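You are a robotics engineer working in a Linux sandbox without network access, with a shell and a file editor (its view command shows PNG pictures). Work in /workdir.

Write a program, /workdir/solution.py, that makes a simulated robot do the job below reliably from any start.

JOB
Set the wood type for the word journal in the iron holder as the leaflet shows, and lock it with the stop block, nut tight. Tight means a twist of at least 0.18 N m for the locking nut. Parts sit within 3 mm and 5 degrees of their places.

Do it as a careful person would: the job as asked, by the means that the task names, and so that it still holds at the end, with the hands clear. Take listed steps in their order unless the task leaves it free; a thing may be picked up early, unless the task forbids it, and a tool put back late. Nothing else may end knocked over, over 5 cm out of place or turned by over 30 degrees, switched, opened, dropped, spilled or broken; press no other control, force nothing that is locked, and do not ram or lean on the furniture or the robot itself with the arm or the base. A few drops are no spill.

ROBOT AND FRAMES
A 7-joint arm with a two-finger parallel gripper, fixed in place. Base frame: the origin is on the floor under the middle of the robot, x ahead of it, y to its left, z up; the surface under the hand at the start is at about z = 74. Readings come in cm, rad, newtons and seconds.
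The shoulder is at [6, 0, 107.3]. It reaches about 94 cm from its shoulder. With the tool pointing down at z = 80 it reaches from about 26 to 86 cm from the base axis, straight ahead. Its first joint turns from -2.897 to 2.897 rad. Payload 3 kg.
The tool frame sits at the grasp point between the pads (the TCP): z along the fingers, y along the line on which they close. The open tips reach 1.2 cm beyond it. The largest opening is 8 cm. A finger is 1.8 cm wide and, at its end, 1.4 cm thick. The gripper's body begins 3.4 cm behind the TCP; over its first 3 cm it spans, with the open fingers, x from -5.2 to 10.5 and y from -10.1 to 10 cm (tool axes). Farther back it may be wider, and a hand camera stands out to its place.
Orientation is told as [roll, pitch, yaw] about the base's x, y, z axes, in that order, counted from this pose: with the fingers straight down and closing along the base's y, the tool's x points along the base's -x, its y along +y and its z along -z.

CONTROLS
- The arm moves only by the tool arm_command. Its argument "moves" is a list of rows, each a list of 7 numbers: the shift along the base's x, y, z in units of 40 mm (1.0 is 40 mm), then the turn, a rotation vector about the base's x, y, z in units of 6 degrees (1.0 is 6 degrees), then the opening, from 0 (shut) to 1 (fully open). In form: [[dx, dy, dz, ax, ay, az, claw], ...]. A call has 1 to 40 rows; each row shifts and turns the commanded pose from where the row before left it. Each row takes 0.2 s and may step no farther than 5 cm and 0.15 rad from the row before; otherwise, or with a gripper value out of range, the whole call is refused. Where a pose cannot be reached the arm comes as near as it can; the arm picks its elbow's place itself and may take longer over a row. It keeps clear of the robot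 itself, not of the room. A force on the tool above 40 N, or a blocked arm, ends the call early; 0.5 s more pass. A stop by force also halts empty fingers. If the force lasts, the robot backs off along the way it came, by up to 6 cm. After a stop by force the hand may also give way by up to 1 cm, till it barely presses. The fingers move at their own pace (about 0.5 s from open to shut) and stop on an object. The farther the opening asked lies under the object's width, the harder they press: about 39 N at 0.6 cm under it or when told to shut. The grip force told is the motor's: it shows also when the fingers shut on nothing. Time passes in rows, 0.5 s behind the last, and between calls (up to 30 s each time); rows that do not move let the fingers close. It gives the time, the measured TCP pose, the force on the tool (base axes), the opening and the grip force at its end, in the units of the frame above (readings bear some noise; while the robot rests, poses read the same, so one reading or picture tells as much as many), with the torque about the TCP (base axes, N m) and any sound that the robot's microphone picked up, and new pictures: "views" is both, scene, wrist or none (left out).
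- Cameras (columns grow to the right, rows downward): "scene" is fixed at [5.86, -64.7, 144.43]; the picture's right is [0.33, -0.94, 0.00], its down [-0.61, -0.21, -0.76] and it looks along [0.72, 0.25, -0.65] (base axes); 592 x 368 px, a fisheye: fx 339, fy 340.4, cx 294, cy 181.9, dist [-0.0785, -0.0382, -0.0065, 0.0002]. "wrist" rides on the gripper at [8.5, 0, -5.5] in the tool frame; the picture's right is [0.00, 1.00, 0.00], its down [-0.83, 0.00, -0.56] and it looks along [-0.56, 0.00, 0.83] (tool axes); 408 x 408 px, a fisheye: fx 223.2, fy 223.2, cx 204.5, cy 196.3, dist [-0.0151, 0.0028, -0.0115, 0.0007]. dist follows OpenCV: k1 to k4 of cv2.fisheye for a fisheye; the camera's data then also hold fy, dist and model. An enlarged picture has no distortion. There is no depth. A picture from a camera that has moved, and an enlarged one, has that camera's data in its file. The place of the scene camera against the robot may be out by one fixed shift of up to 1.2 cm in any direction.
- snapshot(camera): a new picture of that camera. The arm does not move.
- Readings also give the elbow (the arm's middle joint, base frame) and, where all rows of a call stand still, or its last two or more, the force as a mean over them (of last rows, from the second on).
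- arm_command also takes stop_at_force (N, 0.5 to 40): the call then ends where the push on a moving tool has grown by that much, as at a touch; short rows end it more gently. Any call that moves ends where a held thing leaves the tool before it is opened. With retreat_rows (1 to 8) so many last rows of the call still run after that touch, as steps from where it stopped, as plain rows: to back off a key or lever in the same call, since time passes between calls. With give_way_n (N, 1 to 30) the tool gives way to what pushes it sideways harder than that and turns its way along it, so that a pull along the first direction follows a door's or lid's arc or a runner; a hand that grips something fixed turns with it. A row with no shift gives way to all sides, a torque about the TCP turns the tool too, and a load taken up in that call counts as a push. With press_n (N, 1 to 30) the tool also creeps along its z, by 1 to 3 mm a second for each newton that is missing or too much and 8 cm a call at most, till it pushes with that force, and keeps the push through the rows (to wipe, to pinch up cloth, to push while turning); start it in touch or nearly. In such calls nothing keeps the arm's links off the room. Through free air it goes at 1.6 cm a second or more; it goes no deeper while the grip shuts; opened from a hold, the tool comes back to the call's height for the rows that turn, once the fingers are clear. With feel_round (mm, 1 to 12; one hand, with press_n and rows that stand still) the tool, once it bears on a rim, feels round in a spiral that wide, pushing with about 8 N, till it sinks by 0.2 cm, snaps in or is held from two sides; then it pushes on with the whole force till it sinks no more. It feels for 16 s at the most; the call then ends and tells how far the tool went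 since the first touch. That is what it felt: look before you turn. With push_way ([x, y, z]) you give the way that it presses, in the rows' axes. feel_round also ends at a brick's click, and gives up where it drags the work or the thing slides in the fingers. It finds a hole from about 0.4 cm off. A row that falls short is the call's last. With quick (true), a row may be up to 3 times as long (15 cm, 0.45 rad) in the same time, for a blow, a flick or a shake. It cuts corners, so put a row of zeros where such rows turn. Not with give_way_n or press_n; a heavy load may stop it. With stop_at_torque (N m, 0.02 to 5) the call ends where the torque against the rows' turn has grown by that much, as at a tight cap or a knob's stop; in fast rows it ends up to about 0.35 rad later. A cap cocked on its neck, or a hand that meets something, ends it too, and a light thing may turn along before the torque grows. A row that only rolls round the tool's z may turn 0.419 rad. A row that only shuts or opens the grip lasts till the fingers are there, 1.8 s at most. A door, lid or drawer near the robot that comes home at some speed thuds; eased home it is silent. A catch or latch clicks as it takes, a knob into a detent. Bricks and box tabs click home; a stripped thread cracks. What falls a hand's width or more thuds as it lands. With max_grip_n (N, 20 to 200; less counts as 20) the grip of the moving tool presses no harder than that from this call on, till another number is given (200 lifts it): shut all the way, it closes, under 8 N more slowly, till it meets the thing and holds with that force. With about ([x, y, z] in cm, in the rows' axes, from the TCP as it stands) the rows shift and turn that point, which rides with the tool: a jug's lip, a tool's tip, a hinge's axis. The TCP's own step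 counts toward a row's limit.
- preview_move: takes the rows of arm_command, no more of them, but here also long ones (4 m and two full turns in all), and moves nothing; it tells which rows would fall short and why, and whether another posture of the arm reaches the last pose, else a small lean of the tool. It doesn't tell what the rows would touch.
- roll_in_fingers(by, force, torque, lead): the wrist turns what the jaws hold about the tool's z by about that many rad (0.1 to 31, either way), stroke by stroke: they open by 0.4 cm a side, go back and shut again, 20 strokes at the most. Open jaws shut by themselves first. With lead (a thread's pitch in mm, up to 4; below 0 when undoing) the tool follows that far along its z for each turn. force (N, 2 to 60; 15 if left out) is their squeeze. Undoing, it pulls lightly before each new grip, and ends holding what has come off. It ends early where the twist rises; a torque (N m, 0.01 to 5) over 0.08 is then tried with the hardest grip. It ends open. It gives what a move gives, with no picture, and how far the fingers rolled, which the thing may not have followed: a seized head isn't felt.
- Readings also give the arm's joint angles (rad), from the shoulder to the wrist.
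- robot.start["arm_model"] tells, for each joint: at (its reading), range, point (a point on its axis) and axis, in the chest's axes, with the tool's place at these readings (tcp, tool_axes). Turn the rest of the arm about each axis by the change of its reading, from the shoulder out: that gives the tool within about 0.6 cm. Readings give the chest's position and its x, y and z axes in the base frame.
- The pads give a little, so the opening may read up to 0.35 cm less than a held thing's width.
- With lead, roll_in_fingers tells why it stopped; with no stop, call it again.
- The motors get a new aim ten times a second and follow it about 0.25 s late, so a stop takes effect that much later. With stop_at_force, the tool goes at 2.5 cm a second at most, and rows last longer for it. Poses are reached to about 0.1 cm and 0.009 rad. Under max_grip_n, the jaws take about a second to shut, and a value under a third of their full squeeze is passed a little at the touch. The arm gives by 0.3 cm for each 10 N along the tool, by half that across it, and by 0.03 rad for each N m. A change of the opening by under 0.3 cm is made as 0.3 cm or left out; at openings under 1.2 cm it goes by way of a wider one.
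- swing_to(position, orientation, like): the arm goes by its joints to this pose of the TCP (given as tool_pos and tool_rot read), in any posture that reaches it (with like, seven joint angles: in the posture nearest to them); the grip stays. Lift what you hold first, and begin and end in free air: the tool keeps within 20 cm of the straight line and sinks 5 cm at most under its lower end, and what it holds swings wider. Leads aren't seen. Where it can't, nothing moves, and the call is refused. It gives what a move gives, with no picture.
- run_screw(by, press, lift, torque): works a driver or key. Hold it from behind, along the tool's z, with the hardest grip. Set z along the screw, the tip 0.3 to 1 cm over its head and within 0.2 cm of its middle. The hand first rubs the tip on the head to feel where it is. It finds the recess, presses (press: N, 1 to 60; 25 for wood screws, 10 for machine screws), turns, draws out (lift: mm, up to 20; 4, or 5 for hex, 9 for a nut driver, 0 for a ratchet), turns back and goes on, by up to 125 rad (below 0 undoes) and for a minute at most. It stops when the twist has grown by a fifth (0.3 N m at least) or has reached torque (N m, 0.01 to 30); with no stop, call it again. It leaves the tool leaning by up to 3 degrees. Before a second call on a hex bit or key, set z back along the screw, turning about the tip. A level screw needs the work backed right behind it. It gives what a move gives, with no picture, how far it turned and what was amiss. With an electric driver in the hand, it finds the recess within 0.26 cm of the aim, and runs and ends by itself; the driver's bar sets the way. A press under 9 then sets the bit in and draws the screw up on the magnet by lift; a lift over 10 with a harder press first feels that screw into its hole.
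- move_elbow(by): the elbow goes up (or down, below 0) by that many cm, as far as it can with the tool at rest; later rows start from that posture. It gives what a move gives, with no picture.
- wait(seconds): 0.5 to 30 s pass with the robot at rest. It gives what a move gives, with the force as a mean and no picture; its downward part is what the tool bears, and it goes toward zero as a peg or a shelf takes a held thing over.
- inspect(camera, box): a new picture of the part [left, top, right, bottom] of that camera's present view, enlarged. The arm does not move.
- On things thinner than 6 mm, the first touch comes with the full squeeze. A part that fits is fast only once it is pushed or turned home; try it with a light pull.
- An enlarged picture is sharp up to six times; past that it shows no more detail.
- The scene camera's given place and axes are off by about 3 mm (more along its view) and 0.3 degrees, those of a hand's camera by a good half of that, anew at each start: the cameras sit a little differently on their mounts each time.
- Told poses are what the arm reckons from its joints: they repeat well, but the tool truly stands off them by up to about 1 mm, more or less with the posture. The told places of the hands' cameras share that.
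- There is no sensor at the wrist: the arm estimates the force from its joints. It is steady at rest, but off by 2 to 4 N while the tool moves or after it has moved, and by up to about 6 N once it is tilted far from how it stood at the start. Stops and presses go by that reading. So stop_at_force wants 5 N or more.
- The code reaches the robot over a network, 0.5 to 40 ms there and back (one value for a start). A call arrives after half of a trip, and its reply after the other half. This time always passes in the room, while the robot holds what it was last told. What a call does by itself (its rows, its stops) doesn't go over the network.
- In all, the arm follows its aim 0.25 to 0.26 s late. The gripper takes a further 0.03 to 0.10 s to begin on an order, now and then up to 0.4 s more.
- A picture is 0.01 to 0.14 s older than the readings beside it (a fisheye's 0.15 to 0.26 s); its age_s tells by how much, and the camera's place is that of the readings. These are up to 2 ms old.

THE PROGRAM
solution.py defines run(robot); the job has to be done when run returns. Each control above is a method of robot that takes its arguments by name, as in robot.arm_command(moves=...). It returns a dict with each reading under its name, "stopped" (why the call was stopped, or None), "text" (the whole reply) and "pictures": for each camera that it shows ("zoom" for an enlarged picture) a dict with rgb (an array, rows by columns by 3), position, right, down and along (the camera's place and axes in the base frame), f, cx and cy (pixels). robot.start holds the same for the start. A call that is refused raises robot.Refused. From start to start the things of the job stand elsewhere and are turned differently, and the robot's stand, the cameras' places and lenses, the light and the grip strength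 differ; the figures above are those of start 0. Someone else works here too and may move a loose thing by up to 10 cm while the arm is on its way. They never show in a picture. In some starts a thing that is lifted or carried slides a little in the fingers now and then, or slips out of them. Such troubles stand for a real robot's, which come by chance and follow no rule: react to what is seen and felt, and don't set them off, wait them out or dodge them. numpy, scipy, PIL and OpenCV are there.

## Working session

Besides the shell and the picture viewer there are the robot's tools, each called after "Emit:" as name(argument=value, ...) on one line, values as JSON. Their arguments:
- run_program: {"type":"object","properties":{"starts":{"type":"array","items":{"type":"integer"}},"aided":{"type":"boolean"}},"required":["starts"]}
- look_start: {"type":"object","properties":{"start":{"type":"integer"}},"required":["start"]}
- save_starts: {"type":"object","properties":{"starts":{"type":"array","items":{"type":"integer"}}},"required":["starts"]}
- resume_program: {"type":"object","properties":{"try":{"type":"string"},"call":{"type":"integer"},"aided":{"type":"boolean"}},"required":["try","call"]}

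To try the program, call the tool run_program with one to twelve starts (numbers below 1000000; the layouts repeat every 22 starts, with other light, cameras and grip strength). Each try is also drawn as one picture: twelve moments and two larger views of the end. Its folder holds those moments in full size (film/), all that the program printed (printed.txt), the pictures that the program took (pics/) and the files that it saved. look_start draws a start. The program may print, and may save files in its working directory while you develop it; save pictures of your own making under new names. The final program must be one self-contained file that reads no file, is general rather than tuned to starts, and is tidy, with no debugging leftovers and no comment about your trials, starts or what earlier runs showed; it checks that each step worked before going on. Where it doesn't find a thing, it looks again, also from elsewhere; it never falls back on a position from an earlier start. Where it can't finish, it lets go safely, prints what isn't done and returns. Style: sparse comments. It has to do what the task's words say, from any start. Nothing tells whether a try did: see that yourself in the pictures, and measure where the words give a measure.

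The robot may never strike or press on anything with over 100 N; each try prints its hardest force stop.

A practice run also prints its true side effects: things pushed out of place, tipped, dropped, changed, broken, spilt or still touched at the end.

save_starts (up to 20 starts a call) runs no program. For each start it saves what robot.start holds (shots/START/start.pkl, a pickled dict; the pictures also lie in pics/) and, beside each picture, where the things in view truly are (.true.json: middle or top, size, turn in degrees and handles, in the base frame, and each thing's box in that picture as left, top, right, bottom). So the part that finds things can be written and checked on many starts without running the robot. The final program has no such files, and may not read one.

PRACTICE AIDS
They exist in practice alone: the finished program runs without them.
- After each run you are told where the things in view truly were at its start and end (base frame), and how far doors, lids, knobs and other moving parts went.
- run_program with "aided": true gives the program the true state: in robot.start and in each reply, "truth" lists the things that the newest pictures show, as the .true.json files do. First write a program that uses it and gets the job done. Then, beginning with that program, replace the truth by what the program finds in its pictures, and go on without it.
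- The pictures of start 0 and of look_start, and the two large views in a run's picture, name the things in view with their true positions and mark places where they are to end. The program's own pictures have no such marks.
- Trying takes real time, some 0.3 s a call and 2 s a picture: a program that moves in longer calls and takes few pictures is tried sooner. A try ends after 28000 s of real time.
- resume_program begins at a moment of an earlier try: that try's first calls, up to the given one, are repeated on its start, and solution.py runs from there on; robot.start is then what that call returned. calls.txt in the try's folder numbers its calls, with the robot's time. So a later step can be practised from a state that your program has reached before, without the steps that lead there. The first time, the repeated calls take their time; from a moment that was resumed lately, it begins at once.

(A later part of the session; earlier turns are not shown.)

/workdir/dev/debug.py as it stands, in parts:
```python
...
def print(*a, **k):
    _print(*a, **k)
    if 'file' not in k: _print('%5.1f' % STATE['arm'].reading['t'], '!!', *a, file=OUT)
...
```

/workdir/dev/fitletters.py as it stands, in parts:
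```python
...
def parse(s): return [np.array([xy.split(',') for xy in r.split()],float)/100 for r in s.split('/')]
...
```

```bash
cd /workdir && python3 - <<'E'
import ast,re,collections
src=open('solution.py').read()
t=ast.parse(src)
defs=set()
for n in ast.walk(t):
    if isinstance(n,(ast.FunctionDef,ast.ClassDef)): defs.add(n.name)
for n in t.body:
    if isinstance(n,ast.Assign):
        for tg in n.targets:
            for m in ast.walk(tg):
                if isinstance(m,ast.Name): defs.add(m.id)
for d in sorted(defs):
    c=len(re.findall(r'\b'+d+r'\b',src))
    if c<2: print('unused',d)
# unused locals
for f in ast.walk(t):
    if isinstance(f,ast.FunctionDef):
        st=collections.Counter(); ld=collections.Counter()
        for m in ast.walk(f):
            if isinstance(m,ast.Name):
                (st if isinstance(m.ctx,ast.Store) else ld)[m.id]+=1
        for k in st:
            if k not in ld and k!='_': print('local',f.name,k)
        for a in f.args.args:
            if a.arg not in ld and a.arg!='self': print('arg',f.name,a.arg)
E
cp solution.py final_candidate2.py; rm -rf src_bak6; cp -r src src_bak6; grep -n "#" solution.py | wc -l; sed -n 1330,1781p solution.py
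```

```text
unused __call__
unused __matmul__
18
        """A picture of that place, with the known things round it left out, but for those under it."""
        bench = self.bench
        near = [(p.kind.shape, p.pose) for p in bench.loose + bench.row()
                if length([p.pose.p, point]) < 10 and not p.is_under(point)]
        return self.arm.zoom(point, 9, near + [(RAILS, bench.holder)])

    def identify(self, views, point, ground):
        """The part that the pictures show at that point, if any; a block on its side is one not seen elsewhere."""
        bench = self.bench
        kinds = [k for k in KINDS.values() if k.name not in bench.seated]
        readings = recognise(views, point, ground, kinds)
        if readings and readings[0].hides_letter:
            unseen = [k for k in kinds if k in TYPES and all(p.kind is not k or p.hides_letter for p in bench.loose)]
            if readings[0].kind not in unseen:
                readings = recognise(views, point, ground, unseen) or readings
        return next((p for p in readings[:1] if p.score > 0.55 and p.support > 0.5), None)

    def laid_flat(self, part, views, slack):
        """The part fitted as lying flat on what is under it, or None if it is too far from that."""
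        kind, R = part.kind, part.pose.R
        if kind.name == 'nut' and abs(R[2, 2]) < 0.5:
            R = turn(tip_between(R[:, 2], R[:, 2] * [1, 1, 0])) @ R
        else:
            up = np.abs(R[2]).argmax()
            R = turn(tip_between(R[:, up] * np.sign(R[2, up]), Z)) @ R
        rise = self.bench.level(part.pose.p) + kind.depth(R) - part.pose.p[2]
        if kind.wobble(part.pose.R) > 6 * DEG or abs(rise) > slack:
            return None
        sight = part.pose.p - views[-1].camera.p
        pose = Pose(part.pose.p + sight * rise / sight[2], R)
        flat = refine(kind, pose, views, COARSE[1:] + FINE, FLAT, self.bench.fittings())
        flat.score = part.score
        return flat if flat.support > part.support - 0.08 else None

    def examine(self, part):
        """Looks closely where a part was seen; returns what lies there now."""
        bench, point = self.bench, part.pose.p
        slant = part.pose.R[:, 2] * (0.8 if part.hides_letter else 0.0)
        in_sight = any(self.face(point, Z + slant, distance) for distance in (20, 27, 34))
        bench.loose.remove(part)
        if not in_sight:
            return None
        views = [self.picture(point)]
        found = self.identify(views, point, max(bench.level(point), point[2] - part.kind.depth(part.pose.R) - 0.5))
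        if found:
            plain = found.kind in TYPES and found.score > 0.72 and not found.hides_letter
            plain = plain and gap(found.box.surface(2), bench.fittings()) > 0.5
            found = plain and self.laid_flat(found, views, 0.7) or self.look_again(found, views)
        if found:
            found.views = views
            bench.loose.append(found)
        self.scan(point, 9, sure=found)
        return found

    def look_again(self, part, views):
        """Adds a picture from another side, which tells how far away the part lies and how it leans."""
        point = part.pose.p
        sight, home = unit(views[0].camera.p - point), unit(SHOULDER - point)
        other = max(self.slants()[1:], key=lambda toward: angle_between(toward, sight) + 0.3 * (toward @ home))
        if not self.face(point, other, 20):
            return part
        views.append(self.picture(point))
        part = max((refine(part.kind, part.pose.moved(d * sight), views) for d in np.arange(-1.5, 2.1, 0.5)),
                   key=lambda p: p.support)
        part = self.identify(views, part.pose.p, part.pose.p[2] - part.kind.depth(part.pose.R))
        return part and (self.laid_flat(part, views, 0.3) or part)

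    def searches(self, name, last):
        """Looks about ever more widely, pausing each time with how doubtful a reading must be to get a closer look."""
        yield 0.0
        if last is not None and self.face(last, self.slants()[0], 33):
            self.scan(last, 15.6)
        yield 0.0
        yield 0.6
        self.bench.loose.append(Part(KINDS[name], self.bench.holder @ seat(name)))
        yield 0.0
        for toward in self.slants():
            self.blanks = []
            self.survey((-33, -11, 11, 33), (-11, 9), toward)
            yield 0.6
            self.survey((-50, -33, -11, 11, 33, 50), (-24,), toward)
            self.survey((50, -50), (-8, 14), toward)
            yield 1.0

    def locate(self, name):
        bench = self.bench

        def certainty(part):
            twins = sum(p.kind is part.kind for p in bench.loose) > 1
            return -1 - part.score if part.kind.name == name else part.score - 0.4 * (part.hides_letter or twins)

        last = next((p.pose.p for p in bench.loose if p.kind.name == name), None)
        for doubt in self.searches(name, last):
            examined = []
            for _ in range(15):
                part = min((p for p in bench.loose if p not in examined), key=certainty, default=None)
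                if part is None or certainty(part) > doubt:
                    break
                examined.append(self.examine(part))
                if examined[-1] and examined[-1].kind.name == name:
                    return examined[-1]
        raise Missing(TITLES[name])


# ---------------------------------------------------------------- handling

CARRY = STUD_TOP + 1.0
PITCH, THREAD = 0.1, 0.62
TWIST, LEAST_TWIST = 0.27, 0.2
NUDGES = [(0, 0), (0.1, 0.09), (0.1, -0.09), (0.3, 0.17), (0.3, -0.17)]
IN_HAND = (0.3, 0.1, 0.17, 0.01, 0.1, 0.01)


def attempt(what, step, *arguments):
    try:
        step(*arguments)
    except Trouble as trouble:
        print(f'While {what}: {trouble}.')
        return False
    return True


def is_home(part):
    """Whether a part, told in the holder's frame, sits in its place."""
    kind, off = part.kind, part.pose.p - seat(part.kind.name).p
    ahead = abs(part.pose.R[0, 0]) if kind.two_way else part.pose.R[0, 0]
    square = part.tilt < 4.5 * DEG and (kind.name == 'nut' or ahead > np.cos(4.5 * DEG))
    # A letter with a gap before it is pushed home by the next block; the stud centres the stop block and the nut.
    play = 0.7 if kind.name in ROW[:-1] else 0.25 if kind.name in ROW else 0.45
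    return square and abs(off[2]) < 0.3 and np.hypot(*off[:2]) < play


def is_on_stud(part):
    """Whether a part, told in the holder's frame, is the nut and may have taken the thread."""
    off = part.pose.p - seat('nut').p
    return part.kind.name == 'nut' and np.hypot(*off[:2]) < 0.5 and off[2] < THREAD + 0.5 and part.tilt < 12 * DEG


class Setter(Looker):
    def __init__(self, robot):
        super().__init__(robot)
        self.failed = []

    def choose(self, grasps):
        """The best grasp that the arm reaches and that hasn't failed before."""
        fresh = [g for g in grasps if not any(g.is_like(tool) for tool in self.failed)]
        for grasp in fresh[:12]:
            above = grasp.tool.moved(HOVER * Z)
            if self.arm.can_follow(self.way_to(above) + glide(above, grasp.tool, 1.5)):
                return grasp
        return None

    def take(self, part, grasp):
        arm, bench = self.arm, self.bench
        self.travel(grasp.tool.moved(HOVER * Z))
        views, boxes = part.views + [arm.zoom(part.pose.p, 8)], bench.things(part)
        now = refine(part.kind, part.pose, views[-1:], boxes=boxes)
        if now.support < 0.4 or length([now.pose.p, part.pose.p]) > 0.7:
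            raise Trouble('it no longer lies where it was seen')
        now = refine(part.kind, part.pose, views, boxes=boxes)
        now = self.laid_flat(now, views, 0.3) or now
        grasp.tool, part.pose = now.pose @ part.pose.inverse() @ grasp.tool, now.pose
        self.failed.append(grasp.tool)
        arm.opening = grasp.opening
        self.go(glide(arm.tool, grasp.tool.moved(3 * Z)))
        if not arm.move(grasp.tool, 0.4, stop_at_force=10) and arm.tool.p[2] > grasp.tool.p[2] + 0.2:
            raise Trouble('the fingers met something on their way down')
        if length([arm.tool.p, grasp.tool.p]) > 0.15:
            arm.move(grasp.tool)
        arm.grip(0)
        if not 2 * part.kind.half.min() - 0.6 < arm.width < span(part, arm.tool) + 0.3:
            arm.grip(max(grasp.opening, arm.width + 0.6))
            raise Trouble('the fingers did not get it')
        self.failed.pop()
        in_hand = arm.tool.inverse() @ part.pose
        self.held = Part(part.kind, in_hand.moved(-Y * in_hand.p[1]))
        bench.loose.remove(part)

    def lift(self):
        """Raises the held part till it clears the stud and whatever lies about; a far stretched arm draws in."""
        arm, tool, part = self.arm, self.arm.tool, self.held.at(self.arm.tool)
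        rise = self.bench.holder.p[2] + CARRY - part.pose.p[2] + part.kind.depth(part.pose.R)
        if rise < 0.2:
            return
        free, top, out = tool.moved(min(rise, 1.5) * Z), tool.moved(rise * Z), (tool.p - SHOULDER) * [1, 1, 0]
        path = glide(free, top.moved(-np.clip(np.linalg.norm(out) - 76, 0, 6) * unit(out)), 2)
        if not all(self.bench.is_free(pose, arm.width, self.held.box.surface(1.0)) for pose in path):
            path = glide(free, top, 2)
        self.go(glide(tool, free, 0.5) + path)

    def let_go(self):
        """Opens the fingers a little and lifts them clear."""
        part = self.held.at(self.arm.tool)
        self.arm.grip(self.arm.width + 1.2)
        self.held = None
        self.withdraw()
        return part

    def withdraw(self):
        arm = self.arm
        arm.shift(2.5 * Z, 0.8, still=0)
        arm.opening = OPEN
        arm.shift((HOVER - 2.5) * Z, still=2)

    def put_down(self):
        """Sets the held part on a free spot of the board, as upright as the grasp allows."""
        arm, bench = self.arm, self.bench
        self.lift()
        for tool in itertools.islice(releases(bench, self.held, arm.tool, arm.width + 1.7), 20):
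            above = tool.moved(CARRY * Z)
            path = self.way_to(above)
            if arm.can_follow(path + glide(above, tool, 1.5)):
                self.go(path + glide(above, tool.moved(0.8 * Z), 2))
                arm.move(tool, 0.1, stop_at_force=6)
                bench.loose.append(self.let_go())
                return
        raise Trouble('there is no free spot to set it down')

    def restage(self, part):
        """Brings a part into the open, or else a neighbour that is in the hand's way."""
        bench = self.bench
        if any(is_on_stud(p.at(bench.holder.inverse())) for p in bench.loose):
            self.failed = []
            raise Trouble('the nut is on the stud, so nothing may be lifted')
        near = [p for p in bench.loose if p is not part and p.kind.name in STEPS and part.box.distance(p.pose.p) < 5.5]
        for other in [part] + near:
            if other is not part:
                other = other in bench.loose and self.examine(other)
            grasp = other and other.kind.name in STEPS and self.choose(shifting_grasps(bench, other))
            if grasp:
                self.take(other, grasp)
                return self.put_down()
        self.failed = []
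        raise Trouble('the hand has no room or reach to take it')

    def measure_held(self):
        """Finds the held part in the fingers, down which it may have slid, and the holder under it."""
        arm, bench, held = self.arm, self.bench, self.held
        pose, axes = arm.tool @ held.pose, arm.tool.R
        view = arm.zoom(pose.p, 6)
        part = max((refine(held.kind, pose.moved(slid * axes[:, 2]), [view], spread=IN_HAND, axes=axes)
                    for slid in (0, 0.35, 0.7)), key=lambda p: p.support - 0.2 * length([p.pose.p, pose.p]))
        if held.kind.name == 'nut' and angle_between(part.pose.R[:, 2], pose.R[:, 2]) < 9 * DEG:
            part = refine(held.kind, Pose(part.pose.p, pose.R), [view], spread=IN_HAND[:3] + (0.001,) * 3, axes=axes)
        if part.support < 0.5:
            raise Trouble('it has shifted in the fingers')
        held.pose = arm.tool.inverse() @ part.pose
        below = bench.holder(seat(held.kind.name).p * X + 2 * Z)
        if not self.fit_holder([arm.zoom(below, 13)], COARSE + FINE, (0.05, 0.3, 0.005), least=0.2):
            raise Trouble('the holder is not where it was')

    def line_up(self, aside):
        """Brings the held part just over its place, so far aside; returns the tool's pose for sitting there."""
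        arm, bench, kind = self.arm, self.bench, self.held.kind
        foot, aside = seat(kind.name).p[2] - kind.half[2], bench.holder.R[:, :2] @ aside
        self.lift()
        self.travel(seating_tool(bench, kind, self.held.pose).moved(aside + (CARRY - foot) * Z))
        self.measure_held()
        goal = seating_tool(bench, kind, self.held.pose).moved(aside + 0.06 * Z)
        fingers = bench.holder.local(goal(finger_points(arm.width)))
        if gap(fingers, HOLDER_BOXES) < 0.02 or gap(goal(BODY_POINTS), bench.solids()) < 0.3:
            raise Trouble('the hand has no room to set it')
        above = goal.moved(((RED_TOP + 1.0 if kind.name in ROW else STUD_TOP + 0.2) - foot) * Z)
        self.go(glide(arm.tool, above, 1.0))
        arm.settle(above)
        return goal

    def sink(self, goal):
        """Moves gently down to the goal; returns how far above it the tool ends."""
        arm = self.arm
        for _ in range(3):
            start = arm.tool.p[2]
            arm.move(goal, 0.1, stop_at_force=7)
            if arm.width < 1:
                raise Trouble('it slipped out of the fingers')
            if arm.tool.p[2] < goal.p[2] + 0.2 or arm.tool.p[2] > start - 0.3:
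                break
        return arm.tool.p[2] - goal.p[2]

    def set_type(self):
        """Lowers the held block between the rails and slides it up to the one before."""
        arm, bench = self.arm, self.bench
        behind = [seat(name).p[0] - part.pose.p[0] for name, part in bench.seated.items()][-1:]
        back = 0.3 + max(behind + [0])
        for farther, across in NUDGES:
            goal = self.line_up((-back - farther, across))
            height = self.sink(goal)
            if height < 0.55:
                goal = goal.moved((back + farther + 0.2) * bench.holder.R[:, 0] + (height + 0.08) * (height > 0.15) * Z)
                arm.move(goal, 0.07, stop_at_force=10)
                return
        raise Trouble('it does not go down between the rails')

    def set_on_stud(self, aside, height, slack):
        """Lowers the held part till it is so high over its seat; where it catches, the hand feels for the way."""
        arm = self.arm
        goal = self.line_up(aside).moved(height * Z)
        self.sink(goal)
        for _ in range(4):
            if arm.tool.p[2] < goal.p[2] + slack:
                return
            arm.follow([], 3, press_n=8, feel_round=3)
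        raise Trouble('it does not go down over the stud')

    def seat_held(self):
        bench, kind = self.bench, self.held.kind
        if kind.name == 'nut':
            self.set_on_stud((0, 0), THREAD - 0.2, 0.3)
            self.screw_on(THREAD)
            return
        if kind.name in ROW:
            self.set_type()
        elif self.arm.width < kind.half[:2].sum() - 0.03:
            self.set_on_stud((-0.06, 0), 0, 0.55)
        else:
            raise Trouble('it was taken by its longer side')
        self.let_go()
        bench.seated[kind.name] = Part(kind, seat(kind.name))
        self.check_seated(list(bench.seated)[-2:])

    def find_seated(self, name):
        """The part as it sits in the holder, in the holder's frame."""
        bench, part = self.bench, self.bench.seated[name]
        view = self.arm.zoom(bench.holder(part.pose.p), 8)
        others = [b.at(bench.holder) for b in HOLDER_BOXES + [p.box for p in bench.seated.values() if p is not part]]
        others += [p.box for p in bench.loose if p.kind.name == 'nut']
        readings = [refine(part.kind, bench.holder @ part.pose.moved(-back * X), [view], spread=FLAT, boxes=others)
                    for back in (0, 0.4)]
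        return max(readings, key=lambda p: p.support).at(bench.holder.inverse())

    def check_seated(self, names):
        """Where one of these parts is out of place, it and all after it count as loose again."""
        bench = self.bench
        for name in names:
            part = self.find_seated(name)
            if part.support < 0.28 or not is_home(part):
                for later in STEPS[STEPS.index(name):len(bench.seated)]:
                    bench.loose.append(bench.seated.pop(later).at(bench.holder))
                raise Trouble(f'{TITLES[name]} is not in its place')
            bench.seated[name] = part

    def screw_on(self, height):
        """Runs the nut down from so high over its seat, till it has twice stood more than the twist asked for."""
        arm, bench, nut = self.arm, self.bench, self.held.at(self.arm.tool)
        bottom = np.r_[nut.pose.p[:2], bench.holder(seat('nut').p)[2] + grasp_height(nut.kind)]
        lead, radius = PITCH / (2 * np.pi), nut.kind.half[0]
        bench.loose.append(nut)
        self.held = None

        def stands(twist, by, squeeze):
            nonlocal height
            reading = arm.reading = arm.robot.roll_in_fingers(by=by, force=squeeze, torque=twist, lead=10 * PITCH)
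            if arm.width < radius:
                raise Trouble('it came off the stud')
            height -= lead * max(abs(reading.get('fingers rolled', 0)), 1)
            arm.grip(2 * radius + 1.2)
            arm.wind_back()
            arm.move(Pose(bottom + max(height, 0) * Z, attitude(heading(-arm.tool.R[:, 0]))), 0.2, stop_at_force=8)
            return 'torque' in (reading['stopped'] or '')

        # The fingers may slide on a tight nut, so the turns near the end are kept short.
        while not (stands(LEAST_TWIST, min(max(height / lead, 2.5), 20), 15)
                   and (stands(TWIST, 0.6, 60) or stands(LEAST_TWIST, 0.6, 60))):
            if height < -THREAD:
                raise Trouble('it does not come tight')
        self.withdraw()
        bench.loose.pop()
        bench.seated['nut'] = Part(nut.kind, seat('nut'))
        self.check_seated(['nut'])

    def recover(self):
        """Gets the hand clear and empty and the arm upright, and finds out how the holder and the row stand."""
        arm, bench = self.arm, self.bench
        arm.follow([])
        if self.held and arm.width < 1:
            fallen = self.held.at(arm.tool)
            fallen.pose.p[2] = bench.level(fallen.pose.p) + fallen.kind.depth(fallen.pose.R)
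            bench.loose.append(fallen)
            self.held = None
        if self.held:
            self.lift()
        elif arm.opening < OPEN or not bench.is_free(arm.tool, OPEN):
            self.withdraw()
        if self.held:
            self.put_down()
        self.unwind()
        if self.find_holder():
            self.calibrate()
        if bench.seated and self.face(bench.row()[-1].pose.p, self.slants()[0], 28):
            self.check_seated(list(bench.seated))
        self.scan(bench.holder.p, 15)

    def advance(self, name):
        """Seats the part, or does one thing that has to come first."""
        bench = self.bench
        part, place = self.locate(name), seat(name)
        local = part.at(bench.holder.inverse())
        if is_home(local) and name != 'nut':
            bench.loose.remove(part)
            bench.seated[name] = local
            return
        room = box(place.p[0] - part.kind.half[0] - 0.8, place.p[0] + part.kind.half[0], -4, 4, 0, 9).at(bench.holder)
        for other in bench.loose:
            if other is not part and gap(other.box.surface(0.5), [room]) < 0:
                other = self.examine(other)
                if other:
                    self.restage(other)
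                return
        grasp = self.choose(square_grasps(bench, part))
        if grasp is None:
            self.restage(part)
            return
        self.take(part, grasp)
        if is_on_stud(local):
            self.screw_on(float(local.pose.p[2] - place.p[2]))
        else:
            self.seat_held()

    def work(self):
        if not any(attempt('looking round', self.prepare) for _ in range(3)):
            raise Trouble('the bench could not be measured')
        tries, well = dict.fromkeys(STEPS, 0), True
        while len(self.bench.seated) < len(STEPS):
            name = STEPS[len(self.bench.seated)]
            tries[name] += 1
            if tries[name] > 20:
                raise Trouble(f'{TITLES[name]} could not be set')
            if well:
                well = attempt(f'setting {TITLES[name]}', self.advance, name)
            else:
                well = attempt('recovering', self.recover)

    def stand_clear(self):
        arm = self.arm
        if self.held and arm.width > 1 and not attempt('letting go', self.put_down):
            arm.shift((TABLE + TIP - arm.tool.p[2]) * Z, 0.4, stop_at_force=6)
            self.let_go()
        arm.opening = OPEN
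        arm.shift(max(TABLE + 20 - arm.tool.p[2], 0) * Z, still=3)


def run(robot):
    setter = Setter(robot)
    for stage in (setter.work, setter.stand_clear):
        try:
            stage()
        except Missing as missing:
            print(f'Could not find {missing}.')
        except (Trouble, robot.Refused) as trouble:
            print(f'Gave up: {trouble}.')
    left = [TITLES[name] for name in STEPS if name not in setter.bench.seated]
    print(f"Not set: {', '.join(left)}." if left else 'The type is set and locked.')
```

Emit:
run_program(starts=[7000,7001,7002,7003,7004,7005,7006,7007,7008,7009,7010])

```text
start 7000: the program ran to its end; ended at 775 s after 500 calls; force stops 0; side effects: none; picture: runs/045_start7000/film.png
truly, at the start (base frame, cm): letter j block middle [80.7, -0.8, 75.2], turned -94.0 degrees; letter o block middle [57.5, 61.1, 76.1], turned 54.0 degrees; letter u block middle [65.8, -9.5, 75.2], turned -18.0 degrees; letter r block middle [71.9, 60.1, 76.1], turned -103.0 degrees; letter n block middle [74.8, 10.5, 76.1], turned -173.0 degrees; letter a block middle [54.9, 55.4, 76.1], turned -166.0 degrees; letter l block middle [79.5, 26.9, 75.2], turned -175.0 degrees; flower block middle [56.9, -3.4, 76.1], turned -148.0 degrees; stop block middle [70.2, 39.5, 75.9], turned 98.0 degrees; locking nut middle [75.8, 21.8, 75.6], turned -90.0 degrees; brown muslin middle [56.0, -23.3, 76.6], its own corners [[53.9, -23.8, 74.1], [57.5, -31.0, 74.8], [53.3, -17.5, 79.5], [59.1, -11.4, 74.1]], 13% lying open; letter e block middle [63.5, 8.5, 76.1], turned -90.0 degrees
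truly, at the end (base frame, cm): letter j block middle [62.4, 18.2, 77.3], turned -90.0 degrees; letter o block middle [62.5, 20.1, 77.3], turned -90.0 degrees; letter u block middle [62.5, 22.5, 77.3], turned -90.0 degrees; letter r block middle [62.5, 24.8, 77.3], turned -90.0 degrees; letter n block middle [62.4, 27.2, 77.3], turned -90.0 degrees; letter a block middle [62.4, 29.8, 77.3], turned -90.0 degrees; letter l block middle [62.4, 32.1, 77.3], turned -90.0 degrees; flower block middle [62.5, 34.4, 77.3], turned -90.0 degrees; stop block middle [62.4, 37.8, 77.1], turned 90.0 degrees; locking nut middle [62.4, 37.8, 78.8], turned -140.0 degrees; iron type holder middle [62.5, 28.5, 77.0], turned -90.0 degrees; letter t block middle [63.5, 48.5, 76.1], turned -90.0 degrees; blue project board middle [64.5, 28.5, 74.4], turned -90.0 degrees; type leaflet middle [91.5, 28.5, 87.3], turned -90.0 degrees; letter e block middle [63.5, 8.5, 76.1], turned -90.0 degrees
While setting the flower block: stopped in row 8: the held thing left the tool; the commanded pose is now the measured one.
While setting the flower block: stopped in row 4: the held thing left the tool; the commanded pose is now the measured one.
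While setting the nut: stopped in row 8: the held thing left the tool; the commanded pose is now the measured one.
The type is set and locked.

start 7001: the program ran to its end; ended at 831 s after 489 calls; force stops 0; side effects: none; picture: runs/045_start7001/film.png
truly, at the start (base frame, cm): letter j block middle [61.5, 30.8, 76.1], turned 116.0 degrees; letter o block middle [18.4, 72.7, 75.6], turned -156.0 degrees; letter u block middle [75.9, 43.1, 75.2], turned -150.0 degrees; letter r block middle [36.2, 77.5, 76.1], turned 57.0 degrees; letter n block middle [48.5, 66.6, 76.1], turned 122.0 degrees; letter a block middle [27.7, 74.8, 76.1], turned 94.0 degrees; letter l block middle [43.1, 64.0, 76.1], turned -139.0 degrees; flower block middle [45.7, 19.3, 75.2], turned -140.0 degrees; stop block middle [53.0, 57.2, 75.9], turned -144.0 degrees; locking nut middle [41.2, 72.9, 75.6], turned -8.0 degrees; letter t block middle [31.8, 65.1, 76.1], turned -45.0 degrees
truly, at the end (base frame, cm): letter j block middle [52.6, 42.9, 77.3], turned -45.0 degrees; letter o block middle [51.2, 44.2, 77.3], turned 135.0 degrees; letter u block middle [49.5, 45.9, 77.3], turned -45.0 degrees; letter r block middle [47.9, 47.6, 77.3], turned -45.0 degrees; letter n block middle [46.2, 49.2, 77.3], turned -45.0 degrees; letter a block middle [44.3, 51.1, 77.3], turned -45.0 degrees; letter l block middle [42.7, 52.7, 77.3], turned -45.0 degrees; flower block middle [41.1, 54.4, 77.3], turned -45.0 degrees; stop block middle [38.7, 56.7, 77.1], turned -44.0 degrees; locking nut middle [38.7, 56.7, 78.8], turned -1.0 degrees; iron type holder middle [45.3, 50.2, 77.0], turned -45.0 degrees; letter t block middle [31.8, 65.0, 76.1], turned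 -45.0 degrees; blue project board middle [46.7, 51.6, 74.4], turned -45.0 degrees; type leaflet middle [65.2, 69.3, 87.3], turned -44.0 degrees
While setting the N block: stopped in row 11: the held thing left the tool; the commanded pose is now the measured one.
While setting the A block: stopped in row 16: the held thing left the tool; the commanded pose is now the measured one.
The type is set and locked.

start 7002: the program ran to its end; ended at 883 s after 496 calls; force stops 0; side effects: none; picture: runs/045_start7002/film.png
truly, at the start (base frame, cm): letter j block middle [76.7, -19.6, 75.2], turned 33.0 degrees; letter o block middle [62.0, 49.1, 76.1], turned -147.0 degrees; letter u block middle [68.1, -12.5, 76.1], turned 70.0 degrees; letter r block middle [68.2, 55.4, 75.2], turned -108.0 degrees; letter n block middle [78.9, 2.9, 75.3], turned 70.0 degrees; letter a block middle [56.5, 39.3, 76.1], turned -99.0 degrees; letter l block middle [75.5, 38.5, 76.1], turned 130.0 degrees; flower block middle [49.6, -0.9, 75.2], turned -20.0 degrees; stop block middle [75.8, 29.4, 75.9], turned 127.0 degrees; locking nut middle [71.0, 3.1, 75.6], turned 58.0 degrees; iron type holder middle [62.5, 18.5, 77.0], turned -90.0 degrees; blue project board middle [64.5, 18.5, 74.4], turned -90.0 degrees; letter e block middle [63.5, -1.5, 76.1], turned -90.0 degrees; letter t block middle [63.5, 38.5, 76.1], turned -90.0 degrees
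truly, at the end (base frame, cm): letter j block middle [62.5, 8.2, 77.3], turned -90.0 degrees; letter o block middle [62.5, 10.1, 77.3], turned -90.0 degrees; letter u block middle [62.4, 12.5, 77.3], turned -90.0 degrees; letter r block middle [62.4, 14.8, 77.3], turned -90.0 degrees; letter n block middle [62.4, 17.2, 77.3], turned -90.0 degrees; letter a block middle [62.4, 19.8, 77.3], turned -90.0 degrees; letter l block middle [62.4, 22.1, 77.3], turned -90.0 degrees; flower block middle [62.4, 24.5, 77.3], turned 90.0 degrees; stop block middle [62.4, 27.8, 77.1], turned -90.0 degrees; locking nut middle [62.4, 27.8, 78.8], turned 59.0 degrees; iron type holder middle [62.4, 18.5, 77.0], turned -90.0 degrees; letter t block middle [63.5, 38.5, 76.1], turned -90.0 degrees; blue project board middle [64.5, 18.5, 74.4], turned -90.0 degrees; type leaflet middle [90.8, 19.1, 87.3], turned -88.0 degrees
While setting the U block: the fingers did not get it.
While setting the R block: stopped in row 17: the held thing left the tool; the commanded pose is now the measured one.
While setting the N block: stopped in row 17: the held thing left the tool; the commanded pose is now the measured one.
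The type is set and locked.

start 7003: the program ran to its end; ended at 638 s after 362 calls; force stops 0; side effects: none; picture: runs/045_start7003/film.png
truly, at the start (base frame, cm): letter j block middle [72.3, 26.2, 76.1], turned 58.0 degrees; letter o block middle [26.0, 64.6, 76.1], turned 116.0 degrees; letter u block middle [85.3, 31.4, 75.2], turned -87.0 degrees; letter r block middle [33.9, 71.9, 76.1], turned -102.0 degrees; letter n block middle [62.4, 44.6, 76.1], turned 97.0 degrees; letter a block middle [30.4, 55.9, 76.1], turned -70.0 degrees; letter l block middle [45.6, 63.3, 76.1], turned 114.0 degrees; flower block middle [65.3, 17.9, 76.1], turned 86.0 degrees; stop block middle [69.0, 46.9, 75.8], turned 109.0 degrees; locking nut middle [51.8, 57.8, 75.6], turned -61.0 degrees; letter e block middle [63.6, 33.2, 76.1], turned -45.0 degrees; iron type holder middle [48.8, 46.7, 77.0], turned -45.0 degrees; blue project board middle [50.2, 48.1, 74.4], turned -45.0 degrees
truly, at the end (base frame, cm): letter j block middle [56.0, 39.3, 77.3], turned -45.0 degrees; letter o block middle [54.7, 40.7, 77.3], turned 135.0 degrees; letter u block middle [53.0, 42.4, 77.3], turned -45.0 degrees; letter r block middle [51.3, 44.0, 77.3], turned -45.0 degrees; letter n block middle [49.6, 45.7, 77.3], turned -45.0 degrees; letter a block middle [47.8, 47.5, 77.3], turned -45.0 degrees; letter l block middle [46.2, 49.1, 77.3], turned -45.0 degrees; flower block middle [44.5, 50.8, 77.3], turned 135.0 degrees; stop block middle [42.1, 53.2, 77.1], turned -45.0 degrees; locking nut middle [42.1, 53.2, 78.8], turned -49.0 degrees; iron type holder middle [48.7, 46.6, 77.0], turned -45.0 degrees; letter t block middle [35.4, 61.5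, 76.1], turned -45.0 degrees; blue project board middle [50.2, 48.1, 74.4], turned -45.0 degrees; type leaflet middle [70.4, 65.1, 87.3], turned -43.0 degrees
The type is set and locked.

start 7004: the program ran to its end; ended at 631 s after 371 calls; force stops 0; side effects: none; picture: runs/045_start7004/film.png
truly, at the start (base frame, cm): letter j block middle [80.0, 2.3, 75.2], turned -111.0 degrees; letter o block middle [60.3, 66.3, 75.2], turned -19.0 degrees; letter u block middle [65.5, -8.4, 75.2], turned -81.0 degrees; letter r block middle [71.0, 60.2, 76.1], turned 47.0 degrees; letter n block middle [78.5, 11.2, 75.2], turned 155.0 degrees; letter a block middle [62.7, 53.2, 76.1], turned -42.0 degrees; letter l block middle [74.6, 33.9, 76.1], turned -1.0 degrees; flower block middle [56.9, -1.9, 76.1], turned -124.0 degrees; stop block middle [69.5, 40.1, 75.9], turned -126.0 degrees; locking nut middle [72.1, 17.9, 75.6], turned 13.0 degrees; iron type holder middle [62.5, 28.5, 77.0], turned -90.0 degrees; blue project board middle [64.5, 28.5, 74.4], turned -90.0 degrees; letter t block middle [63.5, 48.5, 76.1], turned -90.0 degrees; letter e block middle [63.5, 8.5, 76.1], turned -90.0 degrees
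truly, at the end (base frame, cm): letter j block middle [62.5, 18.2, 77.3], turned -90.0 degrees; letter o block middle [62.5, 20.1, 77.3], turned 90.0 degrees; letter u block middle [62.5, 22.5, 77.3], turned -90.0 degrees; letter r block middle [62.5, 24.8, 77.3], turned -90.0 degrees; letter n block middle [62.5, 27.2, 77.3], turned -90.0 degrees; letter a block middle [62.4, 29.8, 77.3], turned -90.0 degrees; letter l block middle [62.5, 32.1, 77.3], turned -90.0 degrees; flower block middle [62.5, 34.5, 77.3], turned -90.0 degrees; stop block middle [62.5, 37.8, 77.1], turned -90.0 degrees; locking nut middle [62.4, 37.8, 78.8], turned 1.0 degrees; iron type holder middle [62.5, 28.5, 77.0], turned -90.0 degrees; letter t block middle [63.5, 48.5, 76.1], turned -90.0 degrees; blue project board middle [64.5, 28.5, 74.4], turned -90.0 degrees; type leaflet middle [91.5, 28.5, 87.3], turned -90.0 degrees; letter e block middle [63.5, 8.5, 76.1], turned -90.0 degrees
The type is set and locked.

start 7005: the program ran to its end; ended at 602 s after 354 calls; force stops 0; side effects: none; picture: runs/045_start7005/film.png
truly, at the start (base frame, cm): letter j block middle [67.9, -34.6, 76.1], turned -173.0 degrees; letter o block middle [60.2, 25.5, 76.1], turned 47.0 degrees; letter u block middle [62.4, -46.3, 75.2], turned 21.0 degrees; letter r block middle [72.5, 27.1, 75.9], turned 23.0 degrees; letter n block middle [74.6, -28.0, 76.1], turned 151.0 degrees; letter a block middle [65.6, 30.5, 75.2], turned 83.0 degrees; letter l block middle [69.4, 4.5, 76.1], turned 125.0 degrees; flower block middle [58.9, -35.4, 76.1], turned -40.0 degrees; stop block middle [69.9, -8.7, 75.9], turned -48.0 degrees; locking nut middle [77.3, -4.1, 75.1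], turned 152.0 degrees; letter e block middle [63.5, -26.5, 76.1], turned -90.0 degrees; iron type holder middle [62.5, -6.5, 77.0], turned -90.0 degrees; blue project board middle [64.5, -6.5, 74.4], turned -90.0 degrees
truly, at the end (base frame, cm): letter j block middle [62.5, -16.8, 77.3], turned -90.0 degrees; letter o block middle [62.5, -14.9, 77.3], turned 90.0 degrees; letter u block middle [62.5, -12.5, 77.3], turned -90.0 degrees; letter r block middle [62.5, -10.1, 77.3], turned -90.0 degrees; letter n block middle [62.4, -7.7, 77.3], turned -90.0 degrees; letter a block middle [62.4, -5.1, 77.3], turned -90.0 degrees; letter l block middle [62.5, -2.9, 77.3], turned -90.0 degrees; flower block middle [62.5, -0.5, 77.3], turned 90.0 degrees; stop block middle [62.4, 2.8, 77.1], turned -90.0 degrees; locking nut middle [62.4, 2.8, 78.8], turned -139.0 degrees; iron type holder middle [62.5, -6.5, 77.0], turned -90.0 degrees; letter t block middle [63.5, 13.5, 76.1], turned -90.0 degrees; blue project board middle [64.5, -6.5, 74.4], turned -90.0 degrees; type leaflet middle [90.5, -8.7, 87.3], turned -92.0 degrees; letter e block middle [63.5, -26.5, 76.1], turned -90.0 degrees
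The type is set and locked.

start 7006: the program ran to its end; ended at 655 s after 399 calls; force stops 0; side effects: none; picture: runs/045_start7006/film.png
truly, at the start (base frame, cm): letter j block middle [61.3, -29.0, 76.1], turned 17.0 degrees; letter o block middle [58.8, 19.3, 76.1], turned 176.0 degrees; letter u block middle [73.6, -33.5, 76.1], turned 67.0 degrees; letter r block middle [74.5, 30.0, 76.1], turned -101.0 degrees; letter n block middle [72.8, -3.9, 76.1], turned -31.0 degrees; letter a block middle [62.8, 33.4, 75.2], turned -92.0 degrees; letter l block middle [78.7, 14.3, 75.2], turned 99.0 degrees; flower block middle [51.9, -28.1, 75.9], turned 46.0 degrees; stop block middle [78.0, -22.7, 75.6], turned 27.0 degrees; locking nut middle [71.6, 10.5, 75.6], turned -51.0 degrees; letter e block middle [63.5, -21.5, 76.1], turned -90.0 degrees; iron type holder middle [62.5, -1.5, 77.0], turned -90.0 degrees; blue project board middle [64.5, -1.5, 74.4], turned -90.0 degrees
truly, at the end (base frame, cm): letter j block middle [62.5, -11.9, 77.3], turned -90.0 degrees; letter o block middle [62.5, -9.9, 77.3], turned -90.0 degrees; letter u block middle [62.5, -7.5, 77.3], turned -90.0 degrees; letter r block middle [62.5, -5.2, 77.3], turned -90.0 degrees; letter n block middle [62.5, -2.8, 77.3], turned -90.0 degrees; letter a block middle [62.5, -0.2, 77.3], turned -90.0 degrees; letter l block middle [62.5, 2.1, 77.3], turned -90.0 degrees; flower block middle [62.5, 4.4, 77.3], turned 90.0 degrees; stop block middle [62.5, 7.7, 77.1], turned 90.0 degrees; locking nut middle [62.5, 7.8, 78.8], turned -63.0 degrees; iron type holder middle [62.5, -1.5, 77.0], turned -90.0 degrees; letter t block middle [63.5, 18.5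, 76.1], turned -90.0 degrees; blue project board middle [64.5, -1.5, 74.4], turned -90.0 degrees; type leaflet middle [91.5, -1.5, 87.3], turned -90.0 degrees
While setting the J block: it no longer lies where it was seen.
The type is set and locked.

start 7007: the program ran to its end; ended at 667 s after 389 calls; force stops 0; side effects: none; picture: runs/045_start7007/film.png
truly, at the start (base frame, cm): letter j block middle [86.2, 30.5, 75.8], turned 149.0 degrees; letter o block middle [36.0, 65.8, 76.1], turned -27.0 degrees; letter u block middle [76.4, 16.8, 76.1], turned 132.0 degrees; letter r block middle [44.1, 65.4, 76.1], turned 82.0 degrees; letter n block middle [71.5, 38.8, 76.1], turned -168.0 degrees; letter a block middle [31.1, 54.2, 76.1], turned 128.0 degrees; letter l block middle [62.4, 48.8, 76.1], turned 79.0 degrees; flower block middle [63.2, 16.3, 75.7], turned -3.0 degrees; stop block middle [56.5, 59.9, 75.7], turned -121.0 degrees; locking nut middle [71.8, 47.2, 74.7], turned -132.0 degrees; iron type holder middle [55.9, 39.6, 77.0], turned -45.0 degrees; blue project board middle [57.3, 41.0, 74.4], turned -45.0 degrees; letter t block middle [42.4, 54.4, 76.1], turned -45.0 degrees; letter e block middle [70.7, 26.2, 76.1], turned -45.0 degrees
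truly, at the end (base frame, cm): letter j block middle [63.2, 32.3, 77.3], turned -45.0 degrees; letter o block middle [61.8, 33.6, 77.3], turned -45.0 degrees; letter u block middle [60.1, 35.4, 77.3], turned -45.0 degrees; letter r block middle [58.5, 37.0, 77.3], turned -45.0 degrees; letter n block middle [56.8, 38.7, 77.3], turned -45.0 degrees; letter a block middle [54.9, 40.5, 77.3], turned -45.0 degrees; letter l block middle [53.3, 42.1, 77.3], turned -45.0 degrees; flower block middle [51.7, 43.8, 77.3], turned 135.0 degrees; stop block middle [49.3, 46.2, 77.1], turned -45.0 degrees; locking nut middle [49.3, 46.2, 78.8], turned -75.0 degrees; iron type holder middle [55.9, 39.6, 77.0], turned -45.0 degrees; letter t block middle [42.4, 54.4, 76.1], turned -45.0 degrees; blue project board middle [57.3, 41.0, 74.4], turned -45.0 degrees; type leaflet middle [75.5, 61.1, 87.3], turned -45.0 degrees
The type is set and locked.

start 7008: the program ran to its end; ended at 687 s after 382 calls; force stops 0; side effects: none; picture: runs/045_start7008/film.png
truly, at the start (base frame, cm): letter j block middle [60.6, -10.0, 75.2], turned 148.0 degrees; letter o block middle [66.0, 62.3, 75.8], turned 58.0 degrees; letter u block middle [75.9, -2.7, 76.1], turned 15.0 degrees; letter r block middle [73.1, 55.0, 76.1], turned -146.0 degrees; letter n block middle [70.7, 18.4, 76.1], turned 136.0 degrees; letter a block middle [63.0, 56.0, 76.1], turned 64.0 degrees; letter l block middle [72.8, 37.9, 76.1], turned -4.0 degrees; flower block middle [47.6, -2.6, 75.2], turned -155.0 degrees; stop block middle [70.1, 28.8, 75.9], turned -76.0 degrees; locking nut middle [71.2, 9.3, 75.6], turned -153.0 degrees; brown muslin middle [56.0, -23.3,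 76.6], its own corners [[53.9, -23.8, 74.1], [57.5, -31.0, 74.8], [53.3, -17.4, 79.4], [59.1, -11.4, 74.1]], 13% lying open; letter e block middle [63.5, 8.5, 76.1], turned -90.0 degrees
truly, at the end (base frame, cm): letter j block middle [62.5, 18.2, 77.3], turned -90.0 degrees; letter o block middle [62.5, 20.1, 77.3], turned -90.0 degrees; letter u block middle [62.4, 22.5, 77.3], turned -90.0 degrees; letter r block middle [62.5, 24.8, 77.3], turned -90.0 degrees; letter n block middle [62.5, 27.2, 77.3], turned -90.0 degrees; letter a block middle [62.5, 29.8, 77.3], turned -90.0 degrees; letter l block middle [62.4, 32.1, 77.3], turned -90.0 degrees; flower block middle [62.4, 34.5, 77.3], turned -90.0 degrees; stop block middle [62.5, 37.8, 77.1], turned -90.0 degrees; locking nut middle [62.5, 37.8, 78.8], turned -157.0 degrees; iron type holder middle [62.5, 28.5, 77.0], turned -90.0 degrees; letter t block middle [63.5, 48.5, 76.1], turned -90.0 degrees; blue project board middle [64.5, 28.5, 74.4], turned -90.0 degrees; type leaflet middle [90.4, 29.0, 87.3], turned -89.0 degrees; letter e block middle [63.5, 8.5, 76.1], turned -90.0 degrees
The type is set and locked.

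start 7009: the program ran to its end; ended at 739 s after 419 calls; force stops 0; side effects: none; picture: runs/045_start7009/film.png
truly, at the start (base frame, cm): letter j block middle [62.3, -11.6, 76.1], turned -54.0 degrees; letter o block middle [57.8, 44.2, 76.1], turned 123.0 degrees; letter u block middle [69.0, -20.9, 75.2], turned 125.0 degrees; letter r block middle [73.1, 44.2, 76.1], turned -157.0 degrees; letter n block middle [74.3, 1.5, 76.1], turned 50.0 degrees; letter a block middle [60.8, 53.0, 75.7], turned 35.0 degrees; letter l block middle [72.9, 34.7, 76.1], turned 52.0 degrees; flower block middle [53.1, -11.6, 76.1], turned 69.0 degrees; stop block middle [78.4, 25.8, 75.4], turned 176.0 degrees; locking nut middle [78.1, 18.1, 75.2], turned 85.0 degrees; letter t block middle [63.5, 38.5, 76.1], turned -90.0 degrees; iron type holder middle [62.5, 18.5, 77.0], turned -90.0 degrees; blue project board middle [64.5, 18.5, 74.4], turned -90.0 degrees; letter e block middle [63.5, -1.5, 76.1], turned -90.0 degrees
truly, at the end (base frame, cm): letter j block middle [62.5, 8.1, 77.3], turned -90.0 degrees; letter o block middle [62.4, 10.1, 77.3], turned 90.0 degrees; letter u block middle [62.5, 12.5, 77.3], turned -90.0 degrees; letter r block middle [62.5, 14.8, 77.3], turned -90.0 degrees; letter n block middle [62.4, 17.2, 77.3], turned -90.0 degrees; letter a block middle [62.4, 19.8, 77.3], turned -90.0 degrees; letter l block middle [62.4, 22.1, 77.3], turned -90.0 degrees; flower block middle [62.4, 24.4, 77.3], turned 90.0 degrees; stop block middle [62.4, 27.7, 77.1], turned -90.0 degrees; locking nut middle [62.4, 27.8, 78.8], turned -137.0 degrees; iron type holder middle [62.4, 18.5, 77.0], turned -90.0 degrees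; letter t block middle [63.5, 38.5, 76.1], turned -90.0 degrees; blue project board middle [64.5, 18.5, 74.4], turned -90.0 degrees; type leaflet middle [91.5, 18.5, 87.3], turned -90.0 degrees
The type is set and locked.

start 7010: the program ran to its end; ended at 675 s after 400 calls; force stops 0; side effects: none; picture: runs/045_start7010/film.png
truly, at the start (base frame, cm): letter j block middle [77.4, 23.6, 76.1], turned 63.0 degrees; letter o block middle [35.6, 61.1, 76.1], turned -90.0 degrees; letter u block middle [74.7, 32.0, 76.1], turned -39.0 degrees; letter r block middle [45.3, 68.9, 76.1], turned 87.0 degrees; letter n block middle [70.2, 46.3, 75.8], turned -176.0 degrees; letter a block middle [28.2, 57.9, 76.1], turned -15.0 degrees; letter l block middle [61.1, 42.3, 76.1], turned -135.0 degrees; flower block middle [73.7, 16.4, 75.8], turned -147.0 degrees; stop block middle [57.3, 54.2, 75.9], turned 145.0 degrees; locking nut middle [51.8, 56.8, 75.6], turned 23.0 degrees; letter t block middle [38.9, 58.0, 76.1], turned -45.0 degrees; iron type holder middle [52.3, 43.1, 77.0], turned -45.0 degrees; blue project board middle [53.7, 44.5, 74.4], turned -45.0 degrees
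truly, at the end (base frame, cm): letter j block middle [59.6, 35.8, 77.3], turned -45.0 degrees; letter o block middle [58.3, 37.2, 77.3], turned -45.0 degrees; letter u block middle [56.5, 38.9, 77.3], turned -45.0 degrees; letter r block middle [54.9, 40.5, 77.3], turned -45.0 degrees; letter n block middle [53.2, 42.2, 77.3], turned -45.0 degrees; letter a block middle [51.4, 44.0, 77.3], turned -45.0 degrees; letter l block middle [49.7, 45.6, 77.3], turned -45.0 degrees; flower block middle [48.1, 47.3, 77.3], turned -45.0 degrees; stop block middle [45.7, 49.6, 77.1], turned 135.0 degrees; locking nut middle [45.7, 49.7, 78.8], turned 27.0 degrees; iron type holder middle [52.3, 43.1, 77.0], turned -45.0 degrees; letter t block middle [38.9, 58.0, 76.1], turned -45.0 degrees; blue project board middle [53.8, 44.5, 74.4], turned -45.0 degrees; type leaflet middle [72.3, 63.6, 87.3], turned -44.0 degrees; letter e block middle [67.2, 29.7, 76.1], turned -45.0 degrees
The type is set and locked.
```

View /workdir/runs/045_start7000/film.png

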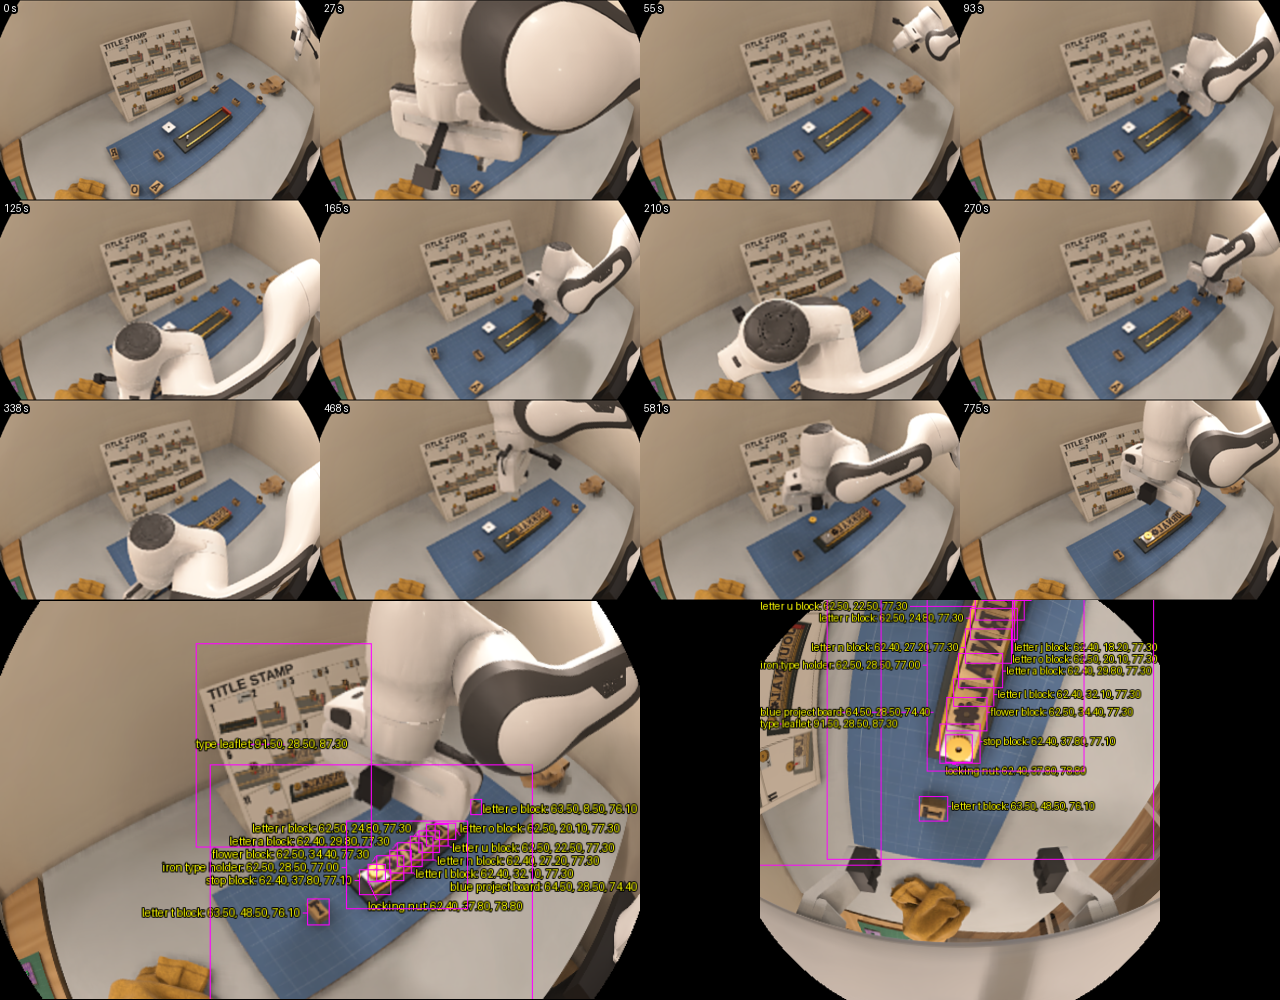

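```bash
cd /workdir && ls runs/045_start7000 && cat runs/045_start7000/printed.txt && tail -n 25 runs/045_start7000/calls.txt | cut -c1-220; ls dev
```

```text
calls.txt
film
film.png
pics
printed.txt
solution.py
While setting the flower block: stopped in row 8: the held thing left the tool; the commanded pose is now the measured one.
While setting the flower block: stopped in row 4: the held thing left the tool; the commanded pose is now the measured one.
While setting the nut: stopped in row 8: the held thing left the tool; the commanded pose is now the measured one.
The type is set and locked.
476 591.1 s arm_command
477 591.1 s inspect
478 591.2 s inspect
479 592.4 s arm_command
480 594.7 s arm_command
481 657.5 s roll_in_fingers
482 658.5 s arm_command
483 664.4 s arm_command
484 665.3 s arm_command
485 728.7 s roll_in_fingers
486 729.6 s arm_command
487 735.4 s arm_command
488 736.3 s arm_command
489 751.2 s roll_in_fingers
490 752.1 s arm_command
491 755.0 s arm_command
492 756.0 s arm_command
493 767.7 s roll_in_fingers
494 768.6 s arm_command
495 769.8 s arm_command
496 770.7 s arm_command
497 772.0 s arm_command
498 773.1 s arm_command
499 773.2 s inspect
500 774.7 s arm_command
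aided.py
base0.py
build.py
debug.py
ed.py
feel.py
fitletters.py
inhand.py
inject.py
lib.py
mont.py
pics.py
rec.py
rect.py
rect2.py
showlog.py
twist.py
verify.py
wide.py
```

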